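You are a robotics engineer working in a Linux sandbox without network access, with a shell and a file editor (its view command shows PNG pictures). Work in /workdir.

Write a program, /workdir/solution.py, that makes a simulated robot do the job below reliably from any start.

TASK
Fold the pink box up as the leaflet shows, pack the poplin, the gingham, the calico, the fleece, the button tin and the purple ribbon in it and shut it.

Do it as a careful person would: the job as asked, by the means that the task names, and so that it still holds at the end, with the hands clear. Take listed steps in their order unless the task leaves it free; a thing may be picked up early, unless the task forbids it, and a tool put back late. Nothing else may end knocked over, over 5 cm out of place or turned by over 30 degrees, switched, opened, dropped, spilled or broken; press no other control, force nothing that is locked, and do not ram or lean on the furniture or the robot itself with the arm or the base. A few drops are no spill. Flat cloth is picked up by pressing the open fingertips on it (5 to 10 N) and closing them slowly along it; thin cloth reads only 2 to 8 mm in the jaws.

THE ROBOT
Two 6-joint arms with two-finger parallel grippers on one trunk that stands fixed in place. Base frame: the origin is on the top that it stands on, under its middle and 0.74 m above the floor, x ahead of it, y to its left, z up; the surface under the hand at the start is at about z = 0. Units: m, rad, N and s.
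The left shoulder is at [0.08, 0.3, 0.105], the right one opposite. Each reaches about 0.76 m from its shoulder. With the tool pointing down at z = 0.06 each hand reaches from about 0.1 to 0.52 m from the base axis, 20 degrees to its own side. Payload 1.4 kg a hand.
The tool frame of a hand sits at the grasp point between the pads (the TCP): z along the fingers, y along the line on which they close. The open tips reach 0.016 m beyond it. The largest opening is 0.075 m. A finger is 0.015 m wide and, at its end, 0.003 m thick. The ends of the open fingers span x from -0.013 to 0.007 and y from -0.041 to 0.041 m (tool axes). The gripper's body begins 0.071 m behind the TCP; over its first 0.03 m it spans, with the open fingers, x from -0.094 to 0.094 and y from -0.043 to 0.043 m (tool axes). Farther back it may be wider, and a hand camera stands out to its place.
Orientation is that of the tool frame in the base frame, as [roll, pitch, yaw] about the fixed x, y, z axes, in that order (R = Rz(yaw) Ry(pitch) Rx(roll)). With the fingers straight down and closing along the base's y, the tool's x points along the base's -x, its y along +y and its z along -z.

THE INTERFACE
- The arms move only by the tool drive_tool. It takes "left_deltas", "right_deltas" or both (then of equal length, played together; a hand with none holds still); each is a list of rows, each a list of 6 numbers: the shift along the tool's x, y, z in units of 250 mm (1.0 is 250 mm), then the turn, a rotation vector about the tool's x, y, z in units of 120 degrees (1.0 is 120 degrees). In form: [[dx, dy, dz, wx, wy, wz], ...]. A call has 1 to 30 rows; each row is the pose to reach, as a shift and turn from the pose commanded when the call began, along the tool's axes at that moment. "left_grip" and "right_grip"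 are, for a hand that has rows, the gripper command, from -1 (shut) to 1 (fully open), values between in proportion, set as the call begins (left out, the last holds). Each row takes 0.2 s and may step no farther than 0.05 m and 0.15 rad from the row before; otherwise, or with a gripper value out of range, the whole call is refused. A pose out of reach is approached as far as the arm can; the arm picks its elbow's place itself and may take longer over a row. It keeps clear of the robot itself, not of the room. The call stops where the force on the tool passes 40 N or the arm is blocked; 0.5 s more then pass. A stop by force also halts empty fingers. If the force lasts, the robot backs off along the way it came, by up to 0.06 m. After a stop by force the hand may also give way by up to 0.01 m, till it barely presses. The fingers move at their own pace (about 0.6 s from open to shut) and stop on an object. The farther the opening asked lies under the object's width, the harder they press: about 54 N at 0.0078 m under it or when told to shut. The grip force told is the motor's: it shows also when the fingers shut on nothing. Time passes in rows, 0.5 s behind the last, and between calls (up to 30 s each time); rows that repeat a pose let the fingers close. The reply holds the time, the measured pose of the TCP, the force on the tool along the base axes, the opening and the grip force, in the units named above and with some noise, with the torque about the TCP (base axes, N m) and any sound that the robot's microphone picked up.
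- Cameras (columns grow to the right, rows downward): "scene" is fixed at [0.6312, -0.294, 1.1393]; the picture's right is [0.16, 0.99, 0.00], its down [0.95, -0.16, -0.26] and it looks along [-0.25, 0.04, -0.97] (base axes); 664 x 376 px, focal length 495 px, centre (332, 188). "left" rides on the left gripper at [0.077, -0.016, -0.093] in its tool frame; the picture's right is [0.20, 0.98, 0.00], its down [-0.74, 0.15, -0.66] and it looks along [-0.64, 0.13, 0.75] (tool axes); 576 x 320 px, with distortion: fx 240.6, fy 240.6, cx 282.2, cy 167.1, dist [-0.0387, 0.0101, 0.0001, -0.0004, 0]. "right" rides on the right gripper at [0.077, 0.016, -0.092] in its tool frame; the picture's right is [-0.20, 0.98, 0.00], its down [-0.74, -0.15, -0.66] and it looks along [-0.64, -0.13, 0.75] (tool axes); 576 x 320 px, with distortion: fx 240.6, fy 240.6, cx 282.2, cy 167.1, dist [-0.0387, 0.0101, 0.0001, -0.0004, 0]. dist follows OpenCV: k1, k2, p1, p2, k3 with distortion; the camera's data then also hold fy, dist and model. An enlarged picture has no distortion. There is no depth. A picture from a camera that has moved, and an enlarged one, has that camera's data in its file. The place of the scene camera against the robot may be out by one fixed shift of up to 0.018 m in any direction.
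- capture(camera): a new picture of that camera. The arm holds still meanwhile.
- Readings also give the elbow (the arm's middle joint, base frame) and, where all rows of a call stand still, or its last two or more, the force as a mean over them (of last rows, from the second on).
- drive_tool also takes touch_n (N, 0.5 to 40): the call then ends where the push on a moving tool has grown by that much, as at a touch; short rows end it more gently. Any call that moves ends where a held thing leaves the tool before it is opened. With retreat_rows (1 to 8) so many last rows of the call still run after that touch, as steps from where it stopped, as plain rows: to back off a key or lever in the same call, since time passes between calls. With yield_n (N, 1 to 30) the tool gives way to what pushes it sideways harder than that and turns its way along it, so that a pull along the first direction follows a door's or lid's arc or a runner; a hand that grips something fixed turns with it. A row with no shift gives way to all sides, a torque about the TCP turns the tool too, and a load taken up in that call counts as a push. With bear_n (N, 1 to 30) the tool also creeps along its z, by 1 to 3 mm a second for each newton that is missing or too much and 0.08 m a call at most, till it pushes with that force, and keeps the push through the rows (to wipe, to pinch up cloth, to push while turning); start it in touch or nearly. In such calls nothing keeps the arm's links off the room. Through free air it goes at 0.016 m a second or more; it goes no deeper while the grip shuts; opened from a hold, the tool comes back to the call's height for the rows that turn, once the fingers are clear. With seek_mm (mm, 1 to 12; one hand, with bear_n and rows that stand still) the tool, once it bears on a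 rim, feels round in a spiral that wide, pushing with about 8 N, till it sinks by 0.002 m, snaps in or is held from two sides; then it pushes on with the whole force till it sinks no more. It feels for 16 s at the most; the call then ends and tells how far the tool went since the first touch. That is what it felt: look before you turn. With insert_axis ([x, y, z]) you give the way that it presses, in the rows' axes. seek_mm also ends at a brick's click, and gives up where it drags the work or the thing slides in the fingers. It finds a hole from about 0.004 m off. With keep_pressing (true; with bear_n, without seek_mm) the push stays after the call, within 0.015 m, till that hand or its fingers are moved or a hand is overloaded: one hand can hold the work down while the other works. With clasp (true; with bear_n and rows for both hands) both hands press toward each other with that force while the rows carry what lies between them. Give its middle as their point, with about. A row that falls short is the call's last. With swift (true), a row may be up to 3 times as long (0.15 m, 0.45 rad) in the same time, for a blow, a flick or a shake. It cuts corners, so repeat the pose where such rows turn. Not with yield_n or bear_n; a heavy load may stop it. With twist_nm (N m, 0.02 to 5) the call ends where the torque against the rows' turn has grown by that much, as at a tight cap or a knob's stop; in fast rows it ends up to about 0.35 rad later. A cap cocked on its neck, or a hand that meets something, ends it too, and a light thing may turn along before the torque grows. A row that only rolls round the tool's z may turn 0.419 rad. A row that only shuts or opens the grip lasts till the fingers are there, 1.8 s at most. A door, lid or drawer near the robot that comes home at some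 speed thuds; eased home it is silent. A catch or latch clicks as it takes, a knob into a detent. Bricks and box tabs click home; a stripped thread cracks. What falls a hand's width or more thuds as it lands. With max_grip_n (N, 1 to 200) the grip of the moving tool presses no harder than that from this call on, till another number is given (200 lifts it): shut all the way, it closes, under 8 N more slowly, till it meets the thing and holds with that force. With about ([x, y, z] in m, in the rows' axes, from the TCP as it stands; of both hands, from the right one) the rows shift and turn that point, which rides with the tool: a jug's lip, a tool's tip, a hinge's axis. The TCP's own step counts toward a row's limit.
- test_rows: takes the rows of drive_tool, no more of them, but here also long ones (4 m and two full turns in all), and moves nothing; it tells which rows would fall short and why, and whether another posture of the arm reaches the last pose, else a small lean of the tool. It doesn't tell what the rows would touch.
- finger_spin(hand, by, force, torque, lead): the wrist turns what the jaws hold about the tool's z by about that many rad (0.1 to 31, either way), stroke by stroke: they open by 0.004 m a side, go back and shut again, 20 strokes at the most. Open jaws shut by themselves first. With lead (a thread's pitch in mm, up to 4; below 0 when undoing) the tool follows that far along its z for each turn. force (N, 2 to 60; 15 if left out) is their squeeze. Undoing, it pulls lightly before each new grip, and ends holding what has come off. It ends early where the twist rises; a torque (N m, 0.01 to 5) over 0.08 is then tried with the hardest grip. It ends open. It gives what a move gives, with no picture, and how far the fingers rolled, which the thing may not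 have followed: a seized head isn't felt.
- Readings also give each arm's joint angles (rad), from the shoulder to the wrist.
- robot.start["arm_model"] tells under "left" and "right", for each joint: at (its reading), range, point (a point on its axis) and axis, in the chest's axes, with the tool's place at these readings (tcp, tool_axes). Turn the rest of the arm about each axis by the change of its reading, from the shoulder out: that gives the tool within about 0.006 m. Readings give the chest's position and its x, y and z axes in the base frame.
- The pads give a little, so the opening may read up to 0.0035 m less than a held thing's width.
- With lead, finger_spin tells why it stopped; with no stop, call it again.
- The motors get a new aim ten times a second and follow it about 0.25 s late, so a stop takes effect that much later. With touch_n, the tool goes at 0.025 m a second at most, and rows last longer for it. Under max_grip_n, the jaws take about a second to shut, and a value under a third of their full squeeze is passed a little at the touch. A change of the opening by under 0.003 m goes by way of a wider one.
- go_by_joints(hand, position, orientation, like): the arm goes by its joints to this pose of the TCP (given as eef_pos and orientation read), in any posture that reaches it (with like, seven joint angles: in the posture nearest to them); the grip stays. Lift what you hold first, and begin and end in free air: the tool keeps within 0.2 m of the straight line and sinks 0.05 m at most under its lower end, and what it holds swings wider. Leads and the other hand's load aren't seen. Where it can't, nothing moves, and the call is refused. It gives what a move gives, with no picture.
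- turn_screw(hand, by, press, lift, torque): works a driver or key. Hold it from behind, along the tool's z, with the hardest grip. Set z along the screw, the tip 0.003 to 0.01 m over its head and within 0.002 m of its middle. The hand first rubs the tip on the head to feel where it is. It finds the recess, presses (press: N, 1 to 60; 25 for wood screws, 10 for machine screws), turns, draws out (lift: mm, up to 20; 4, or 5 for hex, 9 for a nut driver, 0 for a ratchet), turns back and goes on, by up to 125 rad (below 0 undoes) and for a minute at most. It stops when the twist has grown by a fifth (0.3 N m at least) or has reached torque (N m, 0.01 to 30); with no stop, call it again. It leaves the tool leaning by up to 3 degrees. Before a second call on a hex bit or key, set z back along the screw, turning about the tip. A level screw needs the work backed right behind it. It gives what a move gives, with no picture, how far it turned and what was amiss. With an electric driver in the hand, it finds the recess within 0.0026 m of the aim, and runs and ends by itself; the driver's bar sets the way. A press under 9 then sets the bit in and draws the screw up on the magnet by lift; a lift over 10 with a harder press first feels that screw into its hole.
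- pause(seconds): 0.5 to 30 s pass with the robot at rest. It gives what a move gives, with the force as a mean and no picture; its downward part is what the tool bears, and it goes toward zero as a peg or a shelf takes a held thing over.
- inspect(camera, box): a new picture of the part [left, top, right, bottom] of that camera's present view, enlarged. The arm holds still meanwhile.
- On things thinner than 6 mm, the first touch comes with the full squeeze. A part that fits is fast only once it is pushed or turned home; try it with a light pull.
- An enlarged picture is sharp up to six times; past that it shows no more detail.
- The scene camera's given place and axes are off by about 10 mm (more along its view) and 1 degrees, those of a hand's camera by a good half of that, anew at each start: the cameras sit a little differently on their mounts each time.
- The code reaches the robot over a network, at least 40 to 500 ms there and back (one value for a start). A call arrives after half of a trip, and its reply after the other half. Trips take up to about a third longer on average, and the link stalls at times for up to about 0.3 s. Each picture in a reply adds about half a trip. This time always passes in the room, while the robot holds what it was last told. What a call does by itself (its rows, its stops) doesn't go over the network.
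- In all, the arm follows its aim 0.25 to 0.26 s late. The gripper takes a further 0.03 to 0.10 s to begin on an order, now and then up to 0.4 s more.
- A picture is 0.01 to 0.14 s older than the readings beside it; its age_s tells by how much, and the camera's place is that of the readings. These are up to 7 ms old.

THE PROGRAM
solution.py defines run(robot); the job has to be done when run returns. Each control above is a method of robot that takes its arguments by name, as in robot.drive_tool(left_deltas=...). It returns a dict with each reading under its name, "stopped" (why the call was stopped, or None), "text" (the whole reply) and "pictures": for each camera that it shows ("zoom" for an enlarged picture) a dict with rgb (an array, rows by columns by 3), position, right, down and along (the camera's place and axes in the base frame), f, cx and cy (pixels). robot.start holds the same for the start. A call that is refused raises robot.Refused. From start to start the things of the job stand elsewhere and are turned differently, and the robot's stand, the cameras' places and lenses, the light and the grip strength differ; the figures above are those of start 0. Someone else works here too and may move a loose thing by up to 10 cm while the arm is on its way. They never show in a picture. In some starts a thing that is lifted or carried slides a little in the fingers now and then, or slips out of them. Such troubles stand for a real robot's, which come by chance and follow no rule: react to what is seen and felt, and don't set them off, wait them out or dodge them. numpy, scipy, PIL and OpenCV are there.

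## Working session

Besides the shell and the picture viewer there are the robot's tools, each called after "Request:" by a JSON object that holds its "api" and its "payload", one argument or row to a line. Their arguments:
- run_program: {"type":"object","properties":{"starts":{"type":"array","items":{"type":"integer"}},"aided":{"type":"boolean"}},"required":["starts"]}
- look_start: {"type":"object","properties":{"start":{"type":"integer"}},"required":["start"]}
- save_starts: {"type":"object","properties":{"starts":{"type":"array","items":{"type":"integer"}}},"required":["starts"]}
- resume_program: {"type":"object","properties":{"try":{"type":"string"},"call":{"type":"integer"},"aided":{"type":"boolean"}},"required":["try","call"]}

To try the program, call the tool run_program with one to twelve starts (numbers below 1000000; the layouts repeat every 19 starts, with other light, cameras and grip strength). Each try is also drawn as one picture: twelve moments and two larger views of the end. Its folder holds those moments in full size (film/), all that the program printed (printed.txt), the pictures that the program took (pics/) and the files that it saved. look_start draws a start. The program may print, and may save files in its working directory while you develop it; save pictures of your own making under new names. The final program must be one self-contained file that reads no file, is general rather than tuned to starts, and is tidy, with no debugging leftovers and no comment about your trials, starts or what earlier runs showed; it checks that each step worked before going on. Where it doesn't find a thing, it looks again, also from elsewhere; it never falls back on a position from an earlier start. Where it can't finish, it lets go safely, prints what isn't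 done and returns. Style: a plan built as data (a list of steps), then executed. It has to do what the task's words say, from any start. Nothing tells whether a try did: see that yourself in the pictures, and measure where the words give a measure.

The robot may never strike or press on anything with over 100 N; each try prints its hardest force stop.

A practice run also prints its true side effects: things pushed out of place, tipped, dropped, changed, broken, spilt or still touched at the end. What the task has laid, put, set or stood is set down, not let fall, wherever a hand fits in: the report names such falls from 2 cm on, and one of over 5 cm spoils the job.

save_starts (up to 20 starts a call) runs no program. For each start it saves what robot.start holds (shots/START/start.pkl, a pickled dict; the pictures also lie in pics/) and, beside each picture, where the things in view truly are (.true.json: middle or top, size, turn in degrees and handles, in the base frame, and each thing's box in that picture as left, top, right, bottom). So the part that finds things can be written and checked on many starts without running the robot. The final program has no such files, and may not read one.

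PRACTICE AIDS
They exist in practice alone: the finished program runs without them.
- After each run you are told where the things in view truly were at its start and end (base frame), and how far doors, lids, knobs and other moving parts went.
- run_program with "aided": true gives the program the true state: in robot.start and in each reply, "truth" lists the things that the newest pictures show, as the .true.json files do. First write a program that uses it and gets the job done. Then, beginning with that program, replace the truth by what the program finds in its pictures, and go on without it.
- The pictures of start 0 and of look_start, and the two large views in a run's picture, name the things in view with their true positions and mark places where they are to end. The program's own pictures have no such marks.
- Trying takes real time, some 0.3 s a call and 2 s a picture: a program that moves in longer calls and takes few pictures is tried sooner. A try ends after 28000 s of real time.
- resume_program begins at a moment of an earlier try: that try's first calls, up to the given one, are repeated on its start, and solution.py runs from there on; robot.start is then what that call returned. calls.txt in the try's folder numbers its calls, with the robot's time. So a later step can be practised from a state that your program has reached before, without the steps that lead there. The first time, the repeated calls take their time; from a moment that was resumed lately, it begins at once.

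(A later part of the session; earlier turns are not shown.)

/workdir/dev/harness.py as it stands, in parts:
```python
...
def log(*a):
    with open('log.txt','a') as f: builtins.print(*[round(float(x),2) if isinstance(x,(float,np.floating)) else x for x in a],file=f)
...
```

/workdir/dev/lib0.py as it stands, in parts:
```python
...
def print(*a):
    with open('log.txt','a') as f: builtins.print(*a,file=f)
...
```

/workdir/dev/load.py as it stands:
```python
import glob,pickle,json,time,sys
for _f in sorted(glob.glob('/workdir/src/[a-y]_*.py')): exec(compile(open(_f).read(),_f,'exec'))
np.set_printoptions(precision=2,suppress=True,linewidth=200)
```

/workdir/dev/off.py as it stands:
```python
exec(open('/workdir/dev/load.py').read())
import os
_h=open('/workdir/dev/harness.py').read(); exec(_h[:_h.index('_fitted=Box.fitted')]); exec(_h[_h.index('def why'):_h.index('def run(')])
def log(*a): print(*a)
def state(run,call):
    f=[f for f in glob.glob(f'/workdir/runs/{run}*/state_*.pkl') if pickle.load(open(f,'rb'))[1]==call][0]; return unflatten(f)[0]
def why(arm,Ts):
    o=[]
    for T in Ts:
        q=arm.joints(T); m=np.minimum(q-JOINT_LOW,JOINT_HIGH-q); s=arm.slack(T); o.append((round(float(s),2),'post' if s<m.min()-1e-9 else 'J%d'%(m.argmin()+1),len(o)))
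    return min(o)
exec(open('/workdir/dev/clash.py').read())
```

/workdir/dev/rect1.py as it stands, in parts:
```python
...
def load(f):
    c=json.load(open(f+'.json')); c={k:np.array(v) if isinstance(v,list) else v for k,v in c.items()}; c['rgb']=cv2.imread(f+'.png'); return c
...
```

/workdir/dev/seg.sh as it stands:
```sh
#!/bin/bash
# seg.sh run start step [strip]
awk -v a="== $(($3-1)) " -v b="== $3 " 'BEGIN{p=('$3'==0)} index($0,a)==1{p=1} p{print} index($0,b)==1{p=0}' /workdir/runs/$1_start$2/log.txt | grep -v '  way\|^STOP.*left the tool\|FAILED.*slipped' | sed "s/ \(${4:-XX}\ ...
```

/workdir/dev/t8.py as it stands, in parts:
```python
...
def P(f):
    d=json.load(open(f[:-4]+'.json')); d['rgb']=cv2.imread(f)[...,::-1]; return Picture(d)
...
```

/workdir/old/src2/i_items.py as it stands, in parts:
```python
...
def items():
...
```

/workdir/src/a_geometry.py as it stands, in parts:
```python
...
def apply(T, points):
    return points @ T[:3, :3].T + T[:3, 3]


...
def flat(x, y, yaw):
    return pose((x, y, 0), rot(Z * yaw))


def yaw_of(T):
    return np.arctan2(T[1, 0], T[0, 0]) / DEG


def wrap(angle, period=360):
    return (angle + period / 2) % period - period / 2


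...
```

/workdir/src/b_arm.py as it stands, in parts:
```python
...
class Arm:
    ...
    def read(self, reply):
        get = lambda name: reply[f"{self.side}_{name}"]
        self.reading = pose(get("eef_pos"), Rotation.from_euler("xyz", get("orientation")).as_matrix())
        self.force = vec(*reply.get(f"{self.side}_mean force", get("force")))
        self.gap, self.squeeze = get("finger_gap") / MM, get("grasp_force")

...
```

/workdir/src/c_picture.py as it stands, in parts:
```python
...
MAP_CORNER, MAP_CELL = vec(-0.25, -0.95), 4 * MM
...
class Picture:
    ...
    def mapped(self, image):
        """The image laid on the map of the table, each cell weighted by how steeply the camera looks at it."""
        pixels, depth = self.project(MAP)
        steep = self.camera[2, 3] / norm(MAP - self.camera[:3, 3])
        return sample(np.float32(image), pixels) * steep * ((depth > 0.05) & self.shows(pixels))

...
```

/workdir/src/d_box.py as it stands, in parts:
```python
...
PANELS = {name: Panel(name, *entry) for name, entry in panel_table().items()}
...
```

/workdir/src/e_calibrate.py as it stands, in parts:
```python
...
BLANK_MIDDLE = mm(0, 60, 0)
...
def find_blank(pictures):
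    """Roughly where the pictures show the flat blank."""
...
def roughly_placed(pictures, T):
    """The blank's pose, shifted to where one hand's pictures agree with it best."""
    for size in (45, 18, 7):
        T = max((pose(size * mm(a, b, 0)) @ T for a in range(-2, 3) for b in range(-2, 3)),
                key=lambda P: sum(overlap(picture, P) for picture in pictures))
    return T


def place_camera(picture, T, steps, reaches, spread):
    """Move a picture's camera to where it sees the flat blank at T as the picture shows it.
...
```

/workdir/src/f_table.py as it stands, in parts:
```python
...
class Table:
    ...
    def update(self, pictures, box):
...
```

View /tmp/a.png

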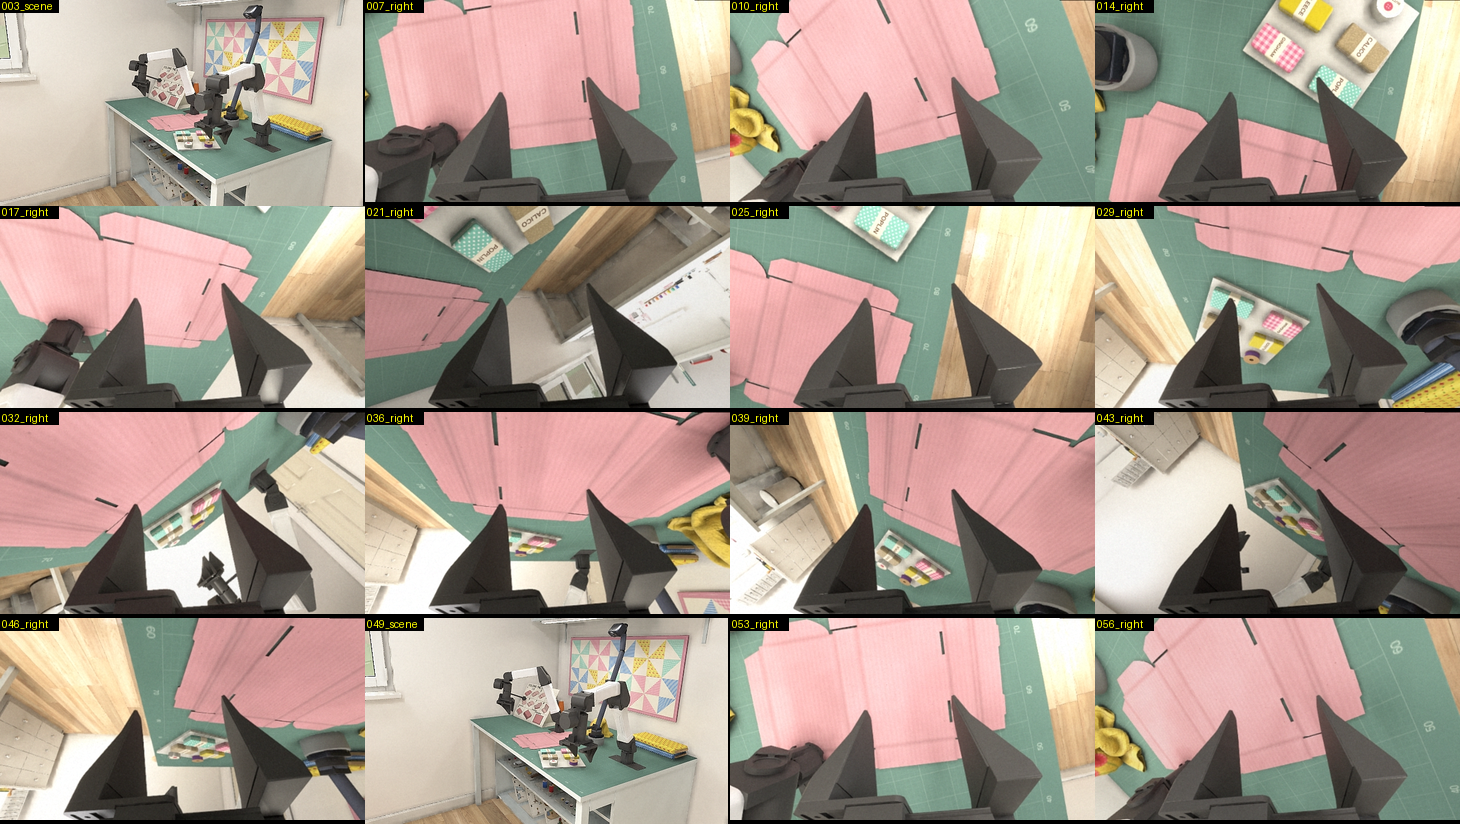

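```bash
cd /workdir && cat > /tmp/t12.py <<'E'
exec(open('/workdir/dev/t8.py').read().split('ims=[]')[0])
for run in sys.argv[1:]:
    s=int(run.split('start')[1]); st=pickle.load(open(f'/workdir/shots/{s}/start.pkl','rb'))
    tr=[t for t in json.load(open(glob.glob(f'/workdir/shots/{s}/pics/000_scene.true.json')[0]))['things'] if t['name']=='pink box'][0]
    TT=flat(*tr['centre'][:2],tr['yaw']); e=lambda T:'(%.0f %.0f %.1f)'%(*(apply(T,BLANK_MIDDLE)-apply(TT,BLANK_MIDDLE))[:2]*1e3,wrap(yaw_of(T)-tr['yaw']))
    fs=sorted(glob.glob(run+'/pics/*.png'),key=lambda f:int(os.path.basename(f).split('_')[0]))[3:]
    sc=P([f for f in fs if 'scene' in f][0]); ps=[P(f) for f in fs if 'right' in f][:12]
    o=[run[5:],tr['centre'],tr['yaw'],'scene',e(find_blank([sc])),'hand',e(find_blank(ps)),'both',e(find_blank(ps+[sc])),'rough',e(roughly_placed(ps,TT))]
    if s==92:
        for g in (TT,find_blank(ps)):
            ps=[P(f) for f in fs if 'right' in f][:12]; T=roughly_placed(ps,g)
            for p in ps:
                fit=place_camera(p,T,(2.5,.8),(20,14,10,6,4,4),(60,15)); o+=['%d/%.2f'%(len(fit.fun),np.mean(abs(fit.fun)<.7))]
            o+=['|']
        ev=sc.mapped(1.0*sc.pink-2.0*sc.green); im=np.dstack([np.clip(128+ev/abs(ev).max()*200,0,255)]*3).astype(np.uint8)
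        for T,c in ((find_blank([sc]),(0,0,255)),(TT,(0,255,0))):
            for pn in PANELS.values(): cv2.polylines(im,[np.int32((apply(T,pn.outline)[:,:2]-MAP_CORNER)/MAP_CELL)],True,c)
        q=sc.rgb[...,::-1].copy(); q[sc.hidden>0]*=(1,.5,.5); q[sc.pink]=(255,0,255)
        cv2.imwrite('/tmp/a.png',np.hstack([cv2.resize(im,None,fx=1.5,fy=1.5),cv2.resize(q[100:300,160:500].astype(np.uint8),None,fx=3,fy=3)]))
    print(*o,flush=True)
E
python3 /tmp/t12.py runs/095_*
```

```text
095_start38 [0.357, -0.29, 0.002] -179.0 scene (8 -20 -1.0) hand (8 -4 -1.0) both (8 -8 -1.0) rough (7 0 0.0)
095_start39 [0.29, -0.253, 0.002] 83.0 scene (4 -8 -1.0) hand (-0 8 -3.0) both (-0 4 -1.0) rough (0 7 0.0)
095_start41 [0.267, -0.255, 0.002] 95.0 scene (-33 -6 -1.0) hand (3 -10 3.0) both (-1 -10 3.0) rough (0 0 0.0)
095_start42 [0.268, -0.232, 0.002] 81.0 scene (-19 21 1.0) hand (-7 5 1.0) both (-7 9 1.0) rough (-7 7 0.0)
095_start43 [0.337, -0.27, 0.002] 71.0 scene (-38 -24 3.0) hand (-10 12 -3.0) both (-10 12 -3.0) rough (-7 7 0.0)
095_start45 [0.293, -0.303, 0.002] -157.0 scene (10 8 -1.0) hand (-2 -8 1.0) both (-2 -8 1.0) rough (-7 -4 0.0)
095_start47 [0.255, -0.36, 0.002] 170.0 scene (33 21 -2.0) hand (-11 5 -4.0) both (-11 5 -4.0) rough (-7 7 0.0)
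095_start49 [0.315, -0.271, 0.002] 99.0 scene (14 -2 -1.0) hand (-2 2 -1.0) both (2 2 -1.0) rough (-7 0 0.0)
095_start51 [0.338, -0.276, 0.002] -158.0 scene (18 22 2.0) hand (18 -10 -172.0) both (26 2 -166.0) rough (7 -7 0.0)
095_start52 [0.253, -0.203, 0.002] 67.0 scene (-48 2 1.0) hand (4 2 1.0) both (0 2 1.0) rough (0 0 0.0)
095_start54 [0.267, -0.214, 0.002] 83.0 scene (-25 -15 -1.0) hand (-5 21 -1.0) both (-9 21 -1.0) rough (-7 18 0.0)
095_start92 [0.267, -0.214, 0.002] 83.0 scene (67 89 173.0) hand (-21 9 179.0) both (-21 9 179.0) rough (-18 7 0.0) 119/0.96 143/0.99 110/0.86 164/0.95 117/1.00 112/0.98 28/0.75 13/0.77 123/0.99 93/0.96 27/0.78 99/0.99 | 91/0.58 87/0.72 77/0.53 81/0.46 90/0.66 101/0.49 58/0.38 48/0.42 107/0.64 83/0.57 28/0.89 85/0.53 |
```

View /tmp/a.png

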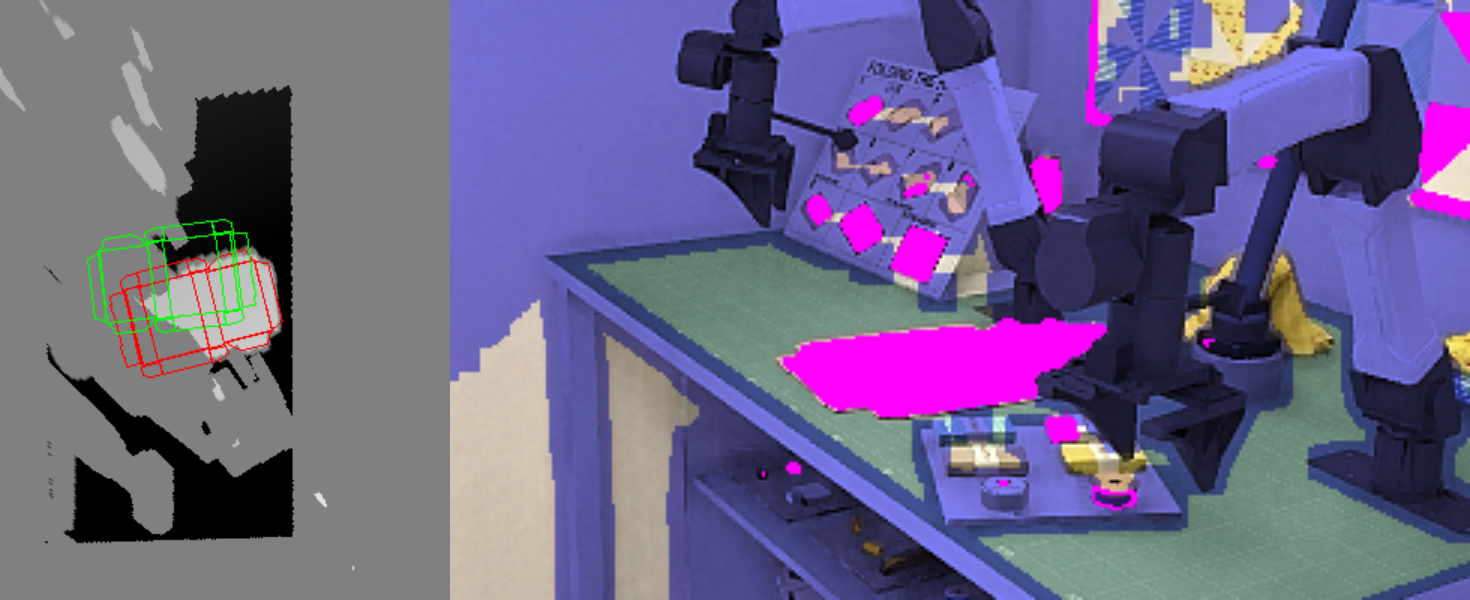

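```bash
cd /workdir && dev/seg.sh 095 38 1 | grep -v chk | head -34 | cut -c1-130
```

```text
== 0 find the blank call 91 t 159.1
   . 96 slide r tip (-33 236 1) lag (1 -24 18) F (1 -4 6) gap 75.0/0.0 T[387 -405 179.0 0]
   . 97 slide r tip (-32 234 39) lag (1 -2 -4) F (2 -1 -2) gap 75.0/0.1 T[387 -405 179.0 0]
 fit 101 0.94 d40/1.9 E[389 -407 178.9] | T[387 -405 179.0 0]
   . 106 slide r tip (1 98 1) lag (-8 -18 17) F (1 -4 7) gap 75.0/0.0 T[388 -436 179.0 0]
   . 107 slide r tip (-0 96 42) lag (0 -2 -1) F (0 -1 -1) gap 75.0/0.0 T[388 -436 179.0 0]
 fit 111 0.94 d9/0.4 E[390 -437 179.3] | T[388 -436 179.0 0]
   . 116 slide r tip (-68 -153 1) lag (21 1 16) F (5 1 6) gap 75.0/0.1 T[464 -406 148.0 0]
   . 117 slide r tip (-64 -154 41) lag (4 1 -2) F (1 0 -2) gap 75.0/0.1 T[464 -406 148.0 0]
 fit 121 0.91 d19/9.2 E[467 -408 148.5] | T[464 -406 148.0 0]
   . 126 slide r tip (-22 72 1) lag (3 -10 17) F (3 -1 6) gap 75.0/0.0 T[472 -429 148.0 0]
   . 127 slide r tip (-18 72 37) lag (3 -1 -6) F (1 1 -2) gap 75.0/0.2 T[472 -429 148.0 0]
 fit 131 0.95 d3/0.4 E[475 -431 148.0] | T[472 -429 148.0 0]
STOP 136 stopped in row 22 (right hand): the force on the tool passed its limit at 40 N (the readings are from after the stop); th
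FAILED 136 move_together a move was cut short (stopped in row 22 (right hand): the force on the tool passed its limit at 40 N (the
   . 136 slide r tip (212 21 -0) lag (0 0 0) F (1 -0 0) gap 75.0/0.0 T[476 -404 124.0 0]
   . 137 let_go r tip (212 21 -0) lag (0 -0 0) F (0 0 0) gap 75.0/0.0 T[476 -404 124.0 0]
   . 138 let_go r tip (214 21 48) lag (2 0 -2) F (1 0 -1) gap 75.0/0.0 T[476 -404 124.0 0]
 fit 142 0.93 d25/24.1 E[480 -406 123.9] | T[476 -404 124.0 0]
   . 147 slide r tip (60 257 3) lag (-39 -4 11) F (-4 0 9) gap 75.0/0.0 T[450 -394 94.0 0]
   . 148 slide r tip (61 255 41) lag (3 -1 -2) F (1 0 -2) gap 75.0/0.1 T[450 -394 94.0 0]
 fit 152 0.92 d13/4.1 E[453 -395 94.1] | T[450 -394 94.0 0]
   . 157 slide r tip (-93 198 2) lag (-24 -22 10) F (-3 -3 8) gap 75.0/0.1 T[447 -391 90.0 0]
   . 158 slide r tip (-91 199 42) lag (3 1 -1) F (0 0 -0) gap 75.0/0.1 T[447 -391 90.0 0]
 fit 162 0.92 d1/0.1 E[450 -393 89.9] | T[447 -391 90.0 0]
   . 167 slide r tip (77 -3 1) lag (-14 13 17) F (-3 2 7) gap 75.0/0.0 T[481 -346 91.0 0]
   . 168 slide r tip (75 -3 39) lag (-1 0 -4) F (-0 -3 0) gap 75.0/0.0 T[481 -346 91.0 0]
 fit 172 0.91 d21/1.3 E[484 -348 91.2] | T[481 -346 91.0 0]
   . 177 slide r tip (24 37 1) lag (-15 10 17) F (-2 2 7) gap 75.0/0.0 T[489 -332 92.0 0]
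   . 178 slide r tip (22 40 38) lag (0 3 -5) F (0 2 -0) gap 75.0/0.0 T[489 -332 92.0 0]
 fit 182 0.91 d5/0.7 E[492 -334 91.8] | T[489 -332 92.0 0]
   . 187 pinch r tip (-104 -41 2) lag (-0 -1 -1) F (-2 -1 0) gap 75.0/0.0 T[489 -332 92.0 0]
   . 188 pinch r tip (-109 -41 14) lag (4 -1 2) F (-0 -1 0) gap 1.9/53.5 T[488 -325 93.0 1] LS38
   . 189 pinch r tip (-91 -41 16) lag (4 -1 0) F (0 -0 1) gap 1.9/53.7 T[489 -328 92.0 1] LS117
```

```bash
cd /workdir && for s in 41 43 42 47; do echo "-- $s"; (dev/seg.sh 095 $s 10 'LS\|RS\|LBE\|RBE' | tail -n +13;  dev/seg.sh 095 $s 11 'LS\|RS\|LBE\|RBE' | head -9) | grep -v 'chk\|==\|settle' | cut -c1-130; done; grep -n -A14 'def wall_strokes' old/src4/g_folding.py
```

```text
-- 41
   . 331 brush r tip (-0 -60 18) lag (-7 2 11) F (-0 1 7) gap 31.2/1.1 T[351 -390 -176.0 0] LFE90 RFE90 FW91 WT98 IW34
   . 332 brush r tip (-0 -62 13) lag (0 0 0) F (-2 -0 1) gap 26.8/2.0 T[350 -391 -176.0 0] LFE90 RFE90 FW90 WT97 IW50
   . 333 brush r tip (0 -63 12) lag (-6 1 9) F (-0 1 7) gap 23.4/3.3 T[350 -392 -176.0 0] LFE90 RFE90 FW90 WT98 IW54
   . 334 brush r tip (1 -63 9) lag (-9 2 14) F (-1 0 10) gap 23.6/4.7 T[350 -391 -176.0 0] LFE90 RFE90 FW90 WT98 IW55
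   . 335 brush r tip (0 -63 10) lag (0 -1 0) F (-0 1 1) gap 23.6/5.2 T[350 -392 -176.0 0] LFE90 RFE90 FW90 WT98 IW56
   . 336 brush r tip (-0 -62 11) lag (-0 0 1) F (-0 -0 1) gap 8.6/38.2 T[352 -399 -176.0 0] LFE90 RFE90 FW90 WT72 IW108
   . 337 grip r tip (0 -63 11) lag (-0 -0 1) F (-0 0 0) gap 13.7/0.1 T[352 -398 -176.0 0] LFE90 RFE90 FW90 WT70 IW107
   . 338 grip r tip (0 -63 9) lag (-0 -1 -1) F (-0 -0 0) gap 21.7/0.1 T[352 -398 -176.0 0] LFE90 RFE90 FW90 WT70 IW107
   . 339 roll r tip (2 -64 57) lag (2 -2 -3) F (-0 -0 -1) gap 21.7/0.1 T[352 -398 -176.0 0] LFE90 RFE90 FW90 WT70 IW107
 fit 343 0.88 d6/0.0 E[354 -405 -175.2] FW90 | T[352 -398 -176.0 0] LFE90 RFE90 FW90 WT70 IW107
   . 350 seat_wall r tip (1 -68 40) lag (-26 -6 32) F (2 -1 20) gap 74.5/0.0 T[352 -398 -176.0 0] LFE90 RFE90 FW90 WT71 IW107
   . 352 seat_wall r tip (-1 -70 70) lag (-1 -1 -2) F (1 -0 -1) gap 74.7/0.0 T[352 -398 -176.0 0] LFE90 RFE90 FW89 WT71 IW106
FAILED 352 seat_wall the front wall's tabs have not clicked home
 fit 356 0.86 d1/0.1 E[354 -404 -175.1] | T[352 -398 -176.0 0] LFE90 RFE90 FW89 WT71 IW106
-- 43
   . 378 brush r tip (-3 -61 14) lag (-4 1 12) F (-0 0 5) gap 26.4/2.7 T[363 -396 -176.0 0] LFE91 RFE92 FW90 WT98 IW49
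   . 379 brush r tip (-3 -61 11) lag (-5 1 18) F (-1 1 9) gap 23.2/5.8 T[363 -397 -176.0 0] LFE90 RFE91 FW90 WT98 IW55
   . 380 brush r tip (-3 -61 11) lag (-3 0 1) F (0 -0 0) gap 23.2/5.4 T[363 -397 -176.0 0] LFE90 RFE90 FW90 WT98 IW55
   . 381 brush r tip (-3 -61 12) lag (-0 0 1) F (0 -0 1) gap 8.4/54.2 T[365 -404 -175.0 1] LFE90 RFE90 FW90 WT71 IW109
   . 382 grip r tip (-3 -61 12) lag (-0 0 1) F (1 -0 -0) gap 14.3/0.1 T[365 -404 -175.0 0] LFE90 RFE90 FW90 WT70 IW108
   . 383 grip r tip (-4 -61 12) lag (-1 -0 1) F (-0 -0 0) gap 22.3/0.1 T[365 -404 -175.0 0] LFE90 RFE90 FW90 WT70 IW108
   . 384 roll r tip (-2 -61 58) lag (0 0 -4) F (1 1 -2) gap 22.3/0.0 T[365 -404 -175.0 0] LFE90 RFE90 FW90 WT70 IW108
 fit 388 0.92 d8/0.3 E[354 -398 -175.6] FW91 | T[365 -404 -175.0 0] LFE90 RFE90 FW90 WT70 IW108
   . 394 seat_wall r tip (1 -66 42) lag (-14 -11 39) F (3 -1 22) gap 74.7/0.0 T[365 -404 -175.0 0] LFE90 FW90 WT71 IW107
   . 396 seat_wall r tip (0 -68 69) lag (0 1 -3) F (-1 -1 0) gap 75.0/0.1 T[365 -404 -175.0 0] LFE90 FW89 WT71 IW106
FAILED 396 seat_wall the front wall's tabs have not clicked home
 fit 400 0.91 d1/0.2 E[354 -397 -175.5] | T[365 -404 -175.0 0] LFE90 FW89 WT71 IW106
   . 406 seat_wall r tip (0 -65 42) lag (-15 -11 39) F (-0 -1 23) gap 75.0/0.1 T[365 -404 -175.0 0] LFE90 FW89 WT71 IW105
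-- 42
   . 325 brush r tip (-3 -61 21) lag (0 0 0) F (-0 -1 1) gap 24.1/3.6 T[362 -402 -172.0 1] LFE90 RFE90 FW90 WT97 IW44
   . 326 brush r tip (-2 -61 9) lag (-6 2 7) F (-1 0 4) gap 23.8/1.5 T[362 -403 -173.0 0] LFE89 RFE89 FW88 WT93 IW63
   . 327 brush r tip (-1 -64 1) lag (-6 -0 8) F (1 0 5) gap 23.0/0.1 T[361 -402 -172.0 0] LFE89 RFE89 FW88 WT81 IW81
   . 328 brush r tip (0 -62 6) lag (0 -0 -4) F (-0 -1 -0) gap 23.4/3.6 T[360 -402 -172.0 1] LFE89 RFE89 FW88 WT84 IW74
   . 329 brush r tip (-0 -63 4) lag (-0 -1 -2) F (0 -0 -0) gap 8.6/40.6 T[362 -408 -172.0 0] LFE90 RFE90 FW90 WT72 IW108
   . 330 grip r tip (-0 -63 4) lag (-0 -1 -2) F (1 -0 0) gap 15.1/7.9 T[361 -406 -172.0 1] LFE89 RFE89 FW89 WT74 IW97
   . 331 brush r tip (-0 -63 4) lag (0 0 0) F (-0 0 0) gap 13.0/0.4 T[362 -407 -172.0 0] LFE90 RFE90 FW89 WT70 IW104
   . 332 brush r tip (-0 -62 4) lag (0 0 -0) F (-1 0 0) gap 9.4/6.4 T[362 -409 -172.0 0] LFE90 RFE90 FW90 WT71 IW109
   . 333 grip r tip (1 -63 4) lag (1 -0 -0) F (1 -0 -0) gap 14.0/0.1 T[362 -409 -172.0 0] LFE90 RFE90 FW90 WT76 IW103
   . 334 grip r tip (-0 -63 4) lag (0 -0 -1) F (-1 0 -0) gap 22.3/0.0 T[362 -409 -172.0 0] LFE90 RFE90 FW89 WT76 IW103
   . 335 roll r tip (0 -63 52) lag (1 -0 -3) F (0 0 -1) gap 22.3/0.2 T[362 -409 -172.0 0] LFE90 RFE90 FW89 WT76 IW103
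 fit 339 0.89 d7/0.5 E[352 -406 -173.2] FW91 | T[362 -409 -172.0 0] LFE90 RFE90 FW89 WT76 IW103
NOTE 347 heard: click, click
   . 347 seat_wall r tip (2 -66 39) lag (-18 -9 35) F (2 -1 20) gap 74.9/0.1 T[362 -409 -172.0 0] LFE90 RFE90 FW91 WT88 IW91
   . 349 seat_wall r tip (1 -69 68) lag (1 -0 -4) F (-1 -0 -0) gap 74.9/0.1 T[362 -409 -172.0 0] LFE90 RFE90 FW89 WT88 IW90
 fit 353 0.89 d1/0.2 E[353 -405 -173.0] | T[362 -409 -172.0 0] LFE90 RFE90 FW89 WT88 IW90
-- 47
   . 403 brush r tip (-2 -61 18) lag (0 0 0) F (-2 1 1) gap 23.1/3.8 T[362 -395 -174.0 0] LFE90 RFE90 FW90 WT96 IW51
   . 404 brush r tip (-2 -61 15) lag (-4 2 13) F (-0 -1 7) gap 23.5/1.9 T[362 -396 -174.0 0] LFE89 RFE89 FW88 WT98 IW53
   . 405 brush r tip (-1 -62 8) lag (-5 1 15) F (0 0 8) gap 23.6/3.7 T[362 -395 -174.0 0] LFE90 RFE90 FW89 WT98 IW58
   . 406 brush r tip (-1 -61 9) lag (-1 1 -1) F (-0 -1 1) gap 23.6/3.7 T[362 -395 -174.0 0] LFE90 RFE90 FW89 WT98 IW58
   . 407 brush r tip (-1 -60 9) lag (0 1 0) F (-0 -0 1) gap 8.3/56.5 T[363 -403 -173.0 0] LFE90 RFE90 FW90 WT72 IW108
   . 408 grip r tip (-1 -60 9) lag (0 1 0) F (-0 -0 0) gap 14.5/0.0 T[363 -403 -173.0 0] LFE90 RFE90 FW89 WT78 IW101
   . 409 grip r tip (-1 -60 9) lag (0 1 0) F (-0 -0 0) gap 22.4/0.0 T[363 -403 -173.0 0] LFE90 RFE90 FW89 WT78 IW101
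   . 410 roll r tip (-1 -60 56) lag (0 1 -3) F (1 0 -2) gap 22.4/0.0 T[363 -403 -173.0 0] LFE90 RFE90 FW89 WT78 IW101
 fit 414 0.84 d9/0.2 E[354 -401 -173.7] FW87 | T[363 -403 -173.0 0] LFE90 RFE90 FW89 WT78 IW101
NOTE 420 heard: click, click
   . 420 seat_wall r tip (1 -68 40) lag (-18 -9 37) F (2 0 22) gap 74.5/0.1 T[363 -403 -173.0 0] LFE90 RFE90 FW89 WT89 IW90
   . 422 seat_wall r tip (0 -70 69) lag (0 -1 -3) F (0 -0 -1) gap 74.6/0.1 T[363 -403 -173.0 0] LFE90 RFE90 FW89 WT89 IW90
 fit 426 0.86 d1/0.1 E[355 -400 -173.8] | T[363 -403 -173.0 0] LFE90 RFE90 FW89 WT89 IW90
203:def wall_strokes(arm, box):
204-    for lean, flip in itertools.product(LEANS, (-1, 1)):
205-        T = moved_along(box, on_panel(box, "front wall", 0, 14, 5 + lean, flip), 0, 3.3, 0)
206-        yield [raised(T, 45), T, arm.pressing(raised(T, -8), -Z * 13)]
207-
208-
209-def presses(arm, point, force, jaws):
210-    """Come from above, and push down on a point with the fingertips, the jaws' line along a direction."""
211-    for lean, flip in itertools.product(LEANS, (1, -1)):
212-        T = tip_at(point, axes_along(-Z, flip * np.cross(jaws, Z)) @ rot(Y * lean), mm(-3, 0, 16))
213-        yield [raised(T, 30), arm.pressing(T, -Z * 2), arm.pressing(T, -Z * force), T, raised(T, 30)]
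214-
215-
216-def back_wall_bends(arm, box, top=78):
217-    """Tip the tray over the flat back wall, which then stands off the table with the lid."""
```

```bash
cd /workdir && grep -n -A42 'def roll' old/src4/j_job.py; for d in runs/086* runs/08[789]* runs/09[0-4]*; do echo "-- $d"; grep ' seat_wall\| roll r\| grip r.*IW\| brush r.*IW\|click\|FAILED.*seat\| stroke' $d/log.txt | awk '/IW(9|10)/||/click/||/FAIL/{p=1} p' | head -9 | sed 's/ T\[.*FW/ FW/; s/ lag ([^)]*)//; s/ [LR]BE[-0-9]*//g; s/^ *\. //; s/ r tip//' | cut -c1-90 | paste -sd'|' ; done
```

```text
215:    def roll(self):
216-        """Roll the front wall over the ears, and stroke it down with a light grip till both tabs have clicked."""
217-        arm, body = self.right, self.body
218-        rolled = self.box.changed({**ROLLED, **dict.fromkeys(("left side", "right side", "left front ear", "right front ear"), 90)})
219-        above, high, low = easiest(arm, wall_strokes(arm, rolled), 0.03)
220-        if self.box.angles["front wall"] < 75:
221-            self.follow(arm, easiest(arm, rolls(arm, self.box)).steps, step=8)
222-        else:
223-            self.follow(arm, [(above, 30), (high, 30)], step=15)
224-        self.box, self.before, self.doubt = rolled, rolled.changed(UNROLLED), {"front wall": 10}
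225-        for squeeze in (5, 8, 12):
226-            with contextlib.suppress(Slipped):
227-                body.grip(arm, 0, max_grip_n=squeeze)
228-                if not 6 < arm.gap < 13:
229-                    raise Failed("the front wall does not lie round the ears")
230-                body.move(arm, [low], step=6, rest=5)
231-            body.grip(arm, 20, max_grip_n=200)
232-            body.move(arm, [high], step=15)
233-            if body.clicks >= 2:
234-                break
235-        else:
236-            raise Failed("the front wall's tabs have not clicked home")
237-        body.move(arm, [above], step=15)
238-        self.before, self.doubt = rolled, {}
239-        self.look()
240-
241-    def seat_wall(self):
242-        """Press the rolled wall down till its top lies level."""
243-        arm, body = self.right, self.body
244-        above, *down, touch, clear = easiest(arm, presses(arm, apply(self.box.T, mm(0, -66, 42)), 22, self.box.T[:3, 0]))
245-        self.come_to_box(arm, above, OPEN)
246-        body.settle(arm, above)
247-        body.move(arm, down, step=6, rest=1)
248-        body.wait(6)
249-        borne = abs(arm.lag(touch)[2]) < 10
250-        body.move(arm, [touch, clear], step=10)
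251-        if not borne:
252-            raise Failed("the fingertips have missed the front wall")
253-        self.look()
254-
255-    # ---- packing
256-
257-    def bearing(self, thing, picture, point):
-- runs/086_start27
447 grip (0 -68 12) F (-0 -0 -0) gap 9.0 FW90 WT78 IW102|448 roll (-0 -68 10) F (1 0 15) gap 9.0 FW90 WT78 IW102|449 grip (2 -69 2) F (-1 -0 11) gap 19.8 FW89 WT78 IW100|450 roll (1 -69 13) F (-1 0 -0) gap 19.8 FW89 WT78 IW100|451 grip (1 -69 13) F (0 0 -0) gap 9.0 FW90 WT79 IW101|452 roll (2 -69 12) F (-1 0 15) gap 9.0 FW90 WT80 IW100|453 grip (5 -70 2) F (1 -0 10) gap 20.1 FW89 WT80 IW99|454 roll (1 -68 14) F (-2 0 0) gap 20.1 FW89 WT80 IW99|NOTE 455 heard: click, click
-- runs/086_start38

-- runs/086_start39
345 grip (1 -65 11) F (0 0 -0) gap 9.1 FW90 WT76 IW105|NOTE 346 heard: click, click|346 roll (2 -67 4) F (0 1 9) gap 9.1 FW90 WT81 IW100|347 grip (3 -67 1) F (0 0 8) gap 20.1 FW89 WT81 IW98|348 roll (1 -68 14) F (-3 0 0) gap 20.1 FW89 WT81 IW98|349 roll (1 -69 58) F (0 0 -1) gap 20.1 FW89 WT81 IW98|360 seat_wall (2 -67 39) F (3 0 20) gap 74.9 FW90 WT88 IW91|362 seat_wall (0 -70 69) F (1 0 0) gap 74.9 FW89 WT88 IW91|377 grip (-104 -2 21) F (-1 -0 0) gap 22.0 FW89 WT88 IW91
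-- runs/086_start41

-- runs/086_start42

-- runs/086_start43

-- runs/086_start45
428 grip (-2 -62 16) F (-0 1 2) gap 9.8 FW90 WT70 IW108|429 roll (-2 -63 13) F (-0 1 17) gap 9.4 FW90 WT70 IW108|430 grip (2 -67 2) F (1 1 10) gap 20.4 FW90 WT70 IW108|431 roll (1 -69 13) F (-1 0 -1) gap 20.3 FW88 WT71 IW91|432 grip (0 -70 15) F (0 0 0) gap 13.7 FW89 WT73 IW97|453 grip (-2 -72 15) F (0 -2 9) gap 0.0 FW41 WT56 IW60|468 grip (103 0 16) F (1 0 0) gap 22.1 FW42 WT56 IW60|488 grip (-2 -73 41) F (1 -1 18) gap 10.6 FW61 WT66 IW56|489 roll (8 -84 0) F (0 -1 0) gap 0.0 FW50 WT56 IW57
-- runs/086_start47

-- runs/086_start48

-- runs/086_start49

-- runs/086_start50
336 roll (2 -68 7) F (-0 1 13) gap 8.6 FW90 WT71 IW109|337 grip (3 -69 1) F (-0 0 9) gap 19.7 FW90 WT75 IW104|338 roll (2 -68 14) F (-2 0 0) gap 19.5 FW90 WT75 IW103|339 grip (2 -68 15) F (0 -0 -0) gap 8.8 FW90 WT76 IW104|340 roll (2 -69 13) F (-1 0 17) gap 8.8 FW90 WT77 IW104|341 grip (7 -69 3) F (-1 0 13) gap 19.9 FW89 WT77 IW102|354 grip (-0 -68 14) F (0 -0 0) gap 9.0 FW90 WT78 IW102|355 roll (-0 -69 12) F (1 0 16) gap 9.0 FW90 WT79 IW102|356 grip (3 -69 1) F (-1 0 11) gap 19.9 FW89 WT78 IW100
-- runs/086_start51

-- runs/08[789]*

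-- runs/090_start48

-- runs/091_start48
366 brush (-3 -63 38) F (-1 1 6) gap 49.9 FW91 WT94 IW9|367 brush (-3 -65 31) F (-1 0 7) gap 49.9 FW91 WT98 IW14|368 brush (-3 -59 26) F (-1 -0 9) gap 37.9 FW91 WT99 IW23|369 brush (-3 -58 25) F (0 -1 8) gap 30.0 FW91 WT99 IW25|370 brush (-3 -60 24) F (-1 -0 9) gap 24.8 FW91 WT98 IW34|371 brush (-3 -61 25) F (-1 -0 -0) gap 16.5 FW90 WT98 IW55|372 brush (-2 -59 26) F (3 -0 3) gap 21.5 FW88 WT95 IW47|373 brush (-3 -61 25) F (-1 1 10) gap 19.2 FW88 WT98 IW47|374 brush (-3 -61 15) F (1 1 12) gap 19.6 FW88 WT98 IW58
-- runs/092_start48
366 brush (-3 -64 38) F (-2 1 6) gap 49.9 FW91 WT93 IW9|367 brush (-3 -65 32) F (-1 0 7) gap 49.9 FW91 WT98 IW13|368 brush (-3 -59 27) F (-0 -0 8) gap 37.9 FW91 WT98 IW23|369 brush (-3 -57 22) F (0 -1 8) gap 31.0 FW91 WT98 IW29|370 brush (-3 -61 16) F (-0 -0 8) gap 23.1 FW91 WT98 IW50|371 brush (-2 -61 10) F (0 0 10) gap 23.4 FW91 WT98 IW54|372 brush (-2 -61 11) F (-0 1 2) gap 23.4 FW91 WT98 IW54|373 brush (-3 -56 16) F (0 -1 3) gap 14.5 FW88 WT78 IW90 BW2|374 grip (-3 -58 15) F (0 -1 3) gap 15.0 FW88 WT78 IW89
-- runs/093_start48
366 brush (-3 -63 38) F (-1 1 6) gap 49.9/0.0 FW89 WT95 IW9|367 brush (-3 -64 32) F (-1 0 8) gap 49.9/0.1 FW90 WT98 IW14|368 brush (-3 -58 26) F (-0 0 8) gap 38.1/0.2 FW91 WT98 IW23|369 brush (-2 -57 23) F (0 -1 8) gap 31.0/0.1 FW91 WT99 IW29|370 brush (-2 -60 17) F (-2 -1 10) gap 23.6/3.1 FW91 WT99 IW49|371 brush (-2 -61 10) F (-2 1 11) gap 23.6/3.5 FW91 WT98 IW54|372 brush (-2 -61 11) F (0 1 1) gap 23.6/3.8 FW91 WT98 IW54|373 brush (-2 -56 16) F (-0 -2 3) gap 13.9/42.8 FW88 WT76 IW93 BW2|374 grip (-2 -57 14) F (-0 -0 2) gap 14.3/12.3 FW88 WT76 IW94
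-- runs/094_start48
373 brush (0 -60 9) F (-0 -0 0) gap 8.5/50.1 FW90 WT72 IW108|374 grip (1 -60 9) F (0 -0 0) gap 13.8/9.1 FW89 WT72 IW99|375 brush (-0 -61 10) F (0 -1 0) gap 13.0/0.7 FW89 WT71 IW103|376 brush (0 -60 9) F (0 -0 0) gap 10.3/8.9 FW90 WT70 IW108|377 grip (0 -60 9) F (-0 -0 0) gap 12.9/0.0 FW90 WT75 IW104|378 brush (0 -60 9) F (-0 -0 0) gap 9.3/7.5 FW90 WT76 IW104|379 grip (-0 -60 9) F (-0 -0 0) gap 13.3/0.1 FW89 WT76 IW102|380 brush (-0 -60 9) F (1 -0 0) gap 8.9/32.1 FW90 WT77 IW103|381 grip (0 -60 8) F (0 -0 0) gap 12.7/0.2 FW89 WT77 IW102grep: runs/08[789]*/log.txt: No such file or directory
```

```bash
cd /workdir && cat > dev/t13.py <<'E'
# true and seen resting angles per fold step
import re,glob,sys
K={1:'LS',2:'RS',3:'LS',4:'RS',5:'RFE',6:'LFE',7:'FW',8:'FW',9:'WT',12:'RBE',13:'LBE',14:'BW',15:'FL',16:'RW',17:'LW'}
N={'lift the left':'LS','lift the right':'RS','fold the left side':'LS','fold the right side':'RS','right front ear':'RFE','left front ear':'LFE','lift the front':'FW','fold the front':'FW','bend the front':'WT','right back ear':'RBE','left back ear':'LBE','back wall':'BW','flap':'FL','right wing':'RW','left wing':'LW'}
out={}
for d in sorted(sum((glob.glob('/workdir/runs/'+a+'*/log.txt') for a in sys.argv[1:]),[])):
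    tr={};es={}
    for l in open(d):
        if l.startswith('=='):
            t=l.split(' call')[0]; k=next((v for n,v in N.items() if n in t),None)
            if k: out.setdefault(t.split(' ',2)[2],[]).append('%s/%s'%(tr.get(k),es.get(k)))
        if 'T[' in l: tr.update(re.findall(r' ([A-Z]+)(-?\d+)',l.split('T[')[1]))
        if l.startswith(' fit'): es.update(re.findall(r' ([A-Z]+)(-?\d+)',l.split('|')[0]))
for k,v in out.items(): print(k,*v)
E
python3 dev/t13.py 086 095; cat dev/t10.py
```

```text
lift the left side 66/71 66/69 66/68 66/69 66/69 66/70 66/70 66/69 66/69 66/69 66/70 66/68 66/69 67/70 66/69 66/69 66/67 67/70
lift the right side 66/70 66/70 66/71 66/70 66/70 66/69 66/69 66/70 66/69 66/69 65/70 66/71 66/70 66/95 66/70 66/70 66/69
fold the left side up 89/92 89/92 89/92 89/92 89/92 89/93 89/93 89/92 89/93 89/94 89/93 89/92 89/93 89/93 88/92 89/92 89/93
fold the right side up 88/93 88/94 89/93 89/93 89/93 88/93 89/92 89/95 88/92 88/93 89/94 89/93 89/94 66/95 89/94 89/93 89/93
turn the right front ear in 89/87 89/87 90/89 89/89 90/86 89/94 89/87 90/87 90/87 90/86 89/87 90/88 89/87 89/87 90/87
turn the left front ear in 91/90 90/90 91/89 91/89 90/89 91/89 90/89 91/88 90/89 79/87 82/87 81/87 90/89 90/89 88/88
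lift the front wall 33/36 32/35 33/36 33/36 32/35 32/36 33/36 33/35 33/36 30/32 32/35 32/36 33/36 32/35 32/35
fold the front wall up 51/54 51/54 51/55 51/54 51/54 51/54 51/54 51/55 51/55 51/54 51/55 51/55 51/54 51/54 51/54
bend the front wall over 42/36 39/34 40/39 42/34 40/36 42/40 41/34 41/37 40/34 39/33 40/39 42/34 40/33 40/34 41/34
turn the right back ear in 87/89 89/89 88/89 83/89 77/89 89/90 90/89 84/89 84/89 77/89
turn the left back ear in 91/91 89/90 90/89 90/92 90/90 61/-14 63/8 89/89 90/89 91/93
raise the back wall 36/37 36/36 36/37 36/36 37/37 20/32 34/48 36/37 36/37 37/37
fold the flap 89/88 90/88 89/86 88/84 87/92 86/99 90/89 89/87 90/89
fold the right wing 51/55 50/55 51/54 51/56 47/50 49/50 50/55 51/55 51/55
fold the left wing 50/59 50/53 50/53 50/57 46/50 50/56 50/52 50/56
# offline slide_to_edge with ideal slides, on recorded table maps
exec(open('/workdir/dev/off.py').read()); cv2.setNumThreads(1)
rng=np.random.default_rng(int(sys.argv[1]))
done=set()
for f in sorted(glob.glob('/workdir/runs/*/table_*.pkl'))[::-1]:
    s=int(f.split('start')[1].split('/')[0])
    if s in done: continue
    done.add(s)
    d=pickle.load(open(f,'rb')); st=pickle.load(open(f'/workdir/shots/{s%95}/start.pkl','rb'))
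    job=Job.__new__(Job); job.right=Arm('right',st); job.table=Table(job.right.foot); job.box=Box(d['T']); job.table.update([Picture(p) for p in d['pics']],job.box)
    o=[]
    def slide(way,spots=MIDDLE_SPOTS,spins=range(-90,270,45)):
        p=easiest(job.right,slides(job.right,way,spots,spins))
        room=min(job.table.room_at(Box(between(A,B,t)).rim()).min() for A,B in zip(way,way[1:]) for t in (.25,.5,.75,1))
        T=between(way[0],way[-1],rng.uniform(.8,1))@flat(*rng.normal(0,.003,2),rng.normal(0,1.2)); job.box=Box(T)
        o.append('%s%.0f/%.0f(%.0f)'%('T%d:'%norm(CORNER_SPOTS-spots[0]).argmin() if len(spots)==1 else 's',apart(way[0],way[-1])[0]*1e3,apart(way[0],way[-1])[1],room*1e3))
    job.slide=slide
    e0=est(job.box,[])
    try: job.slide_to_edge()
    except Failed as x: o.append('FAIL '+str(x)+est(job.box,[]))
    print(s,s%19,e0,'%.3f'%job.table.edge,*o,flush=True)
```

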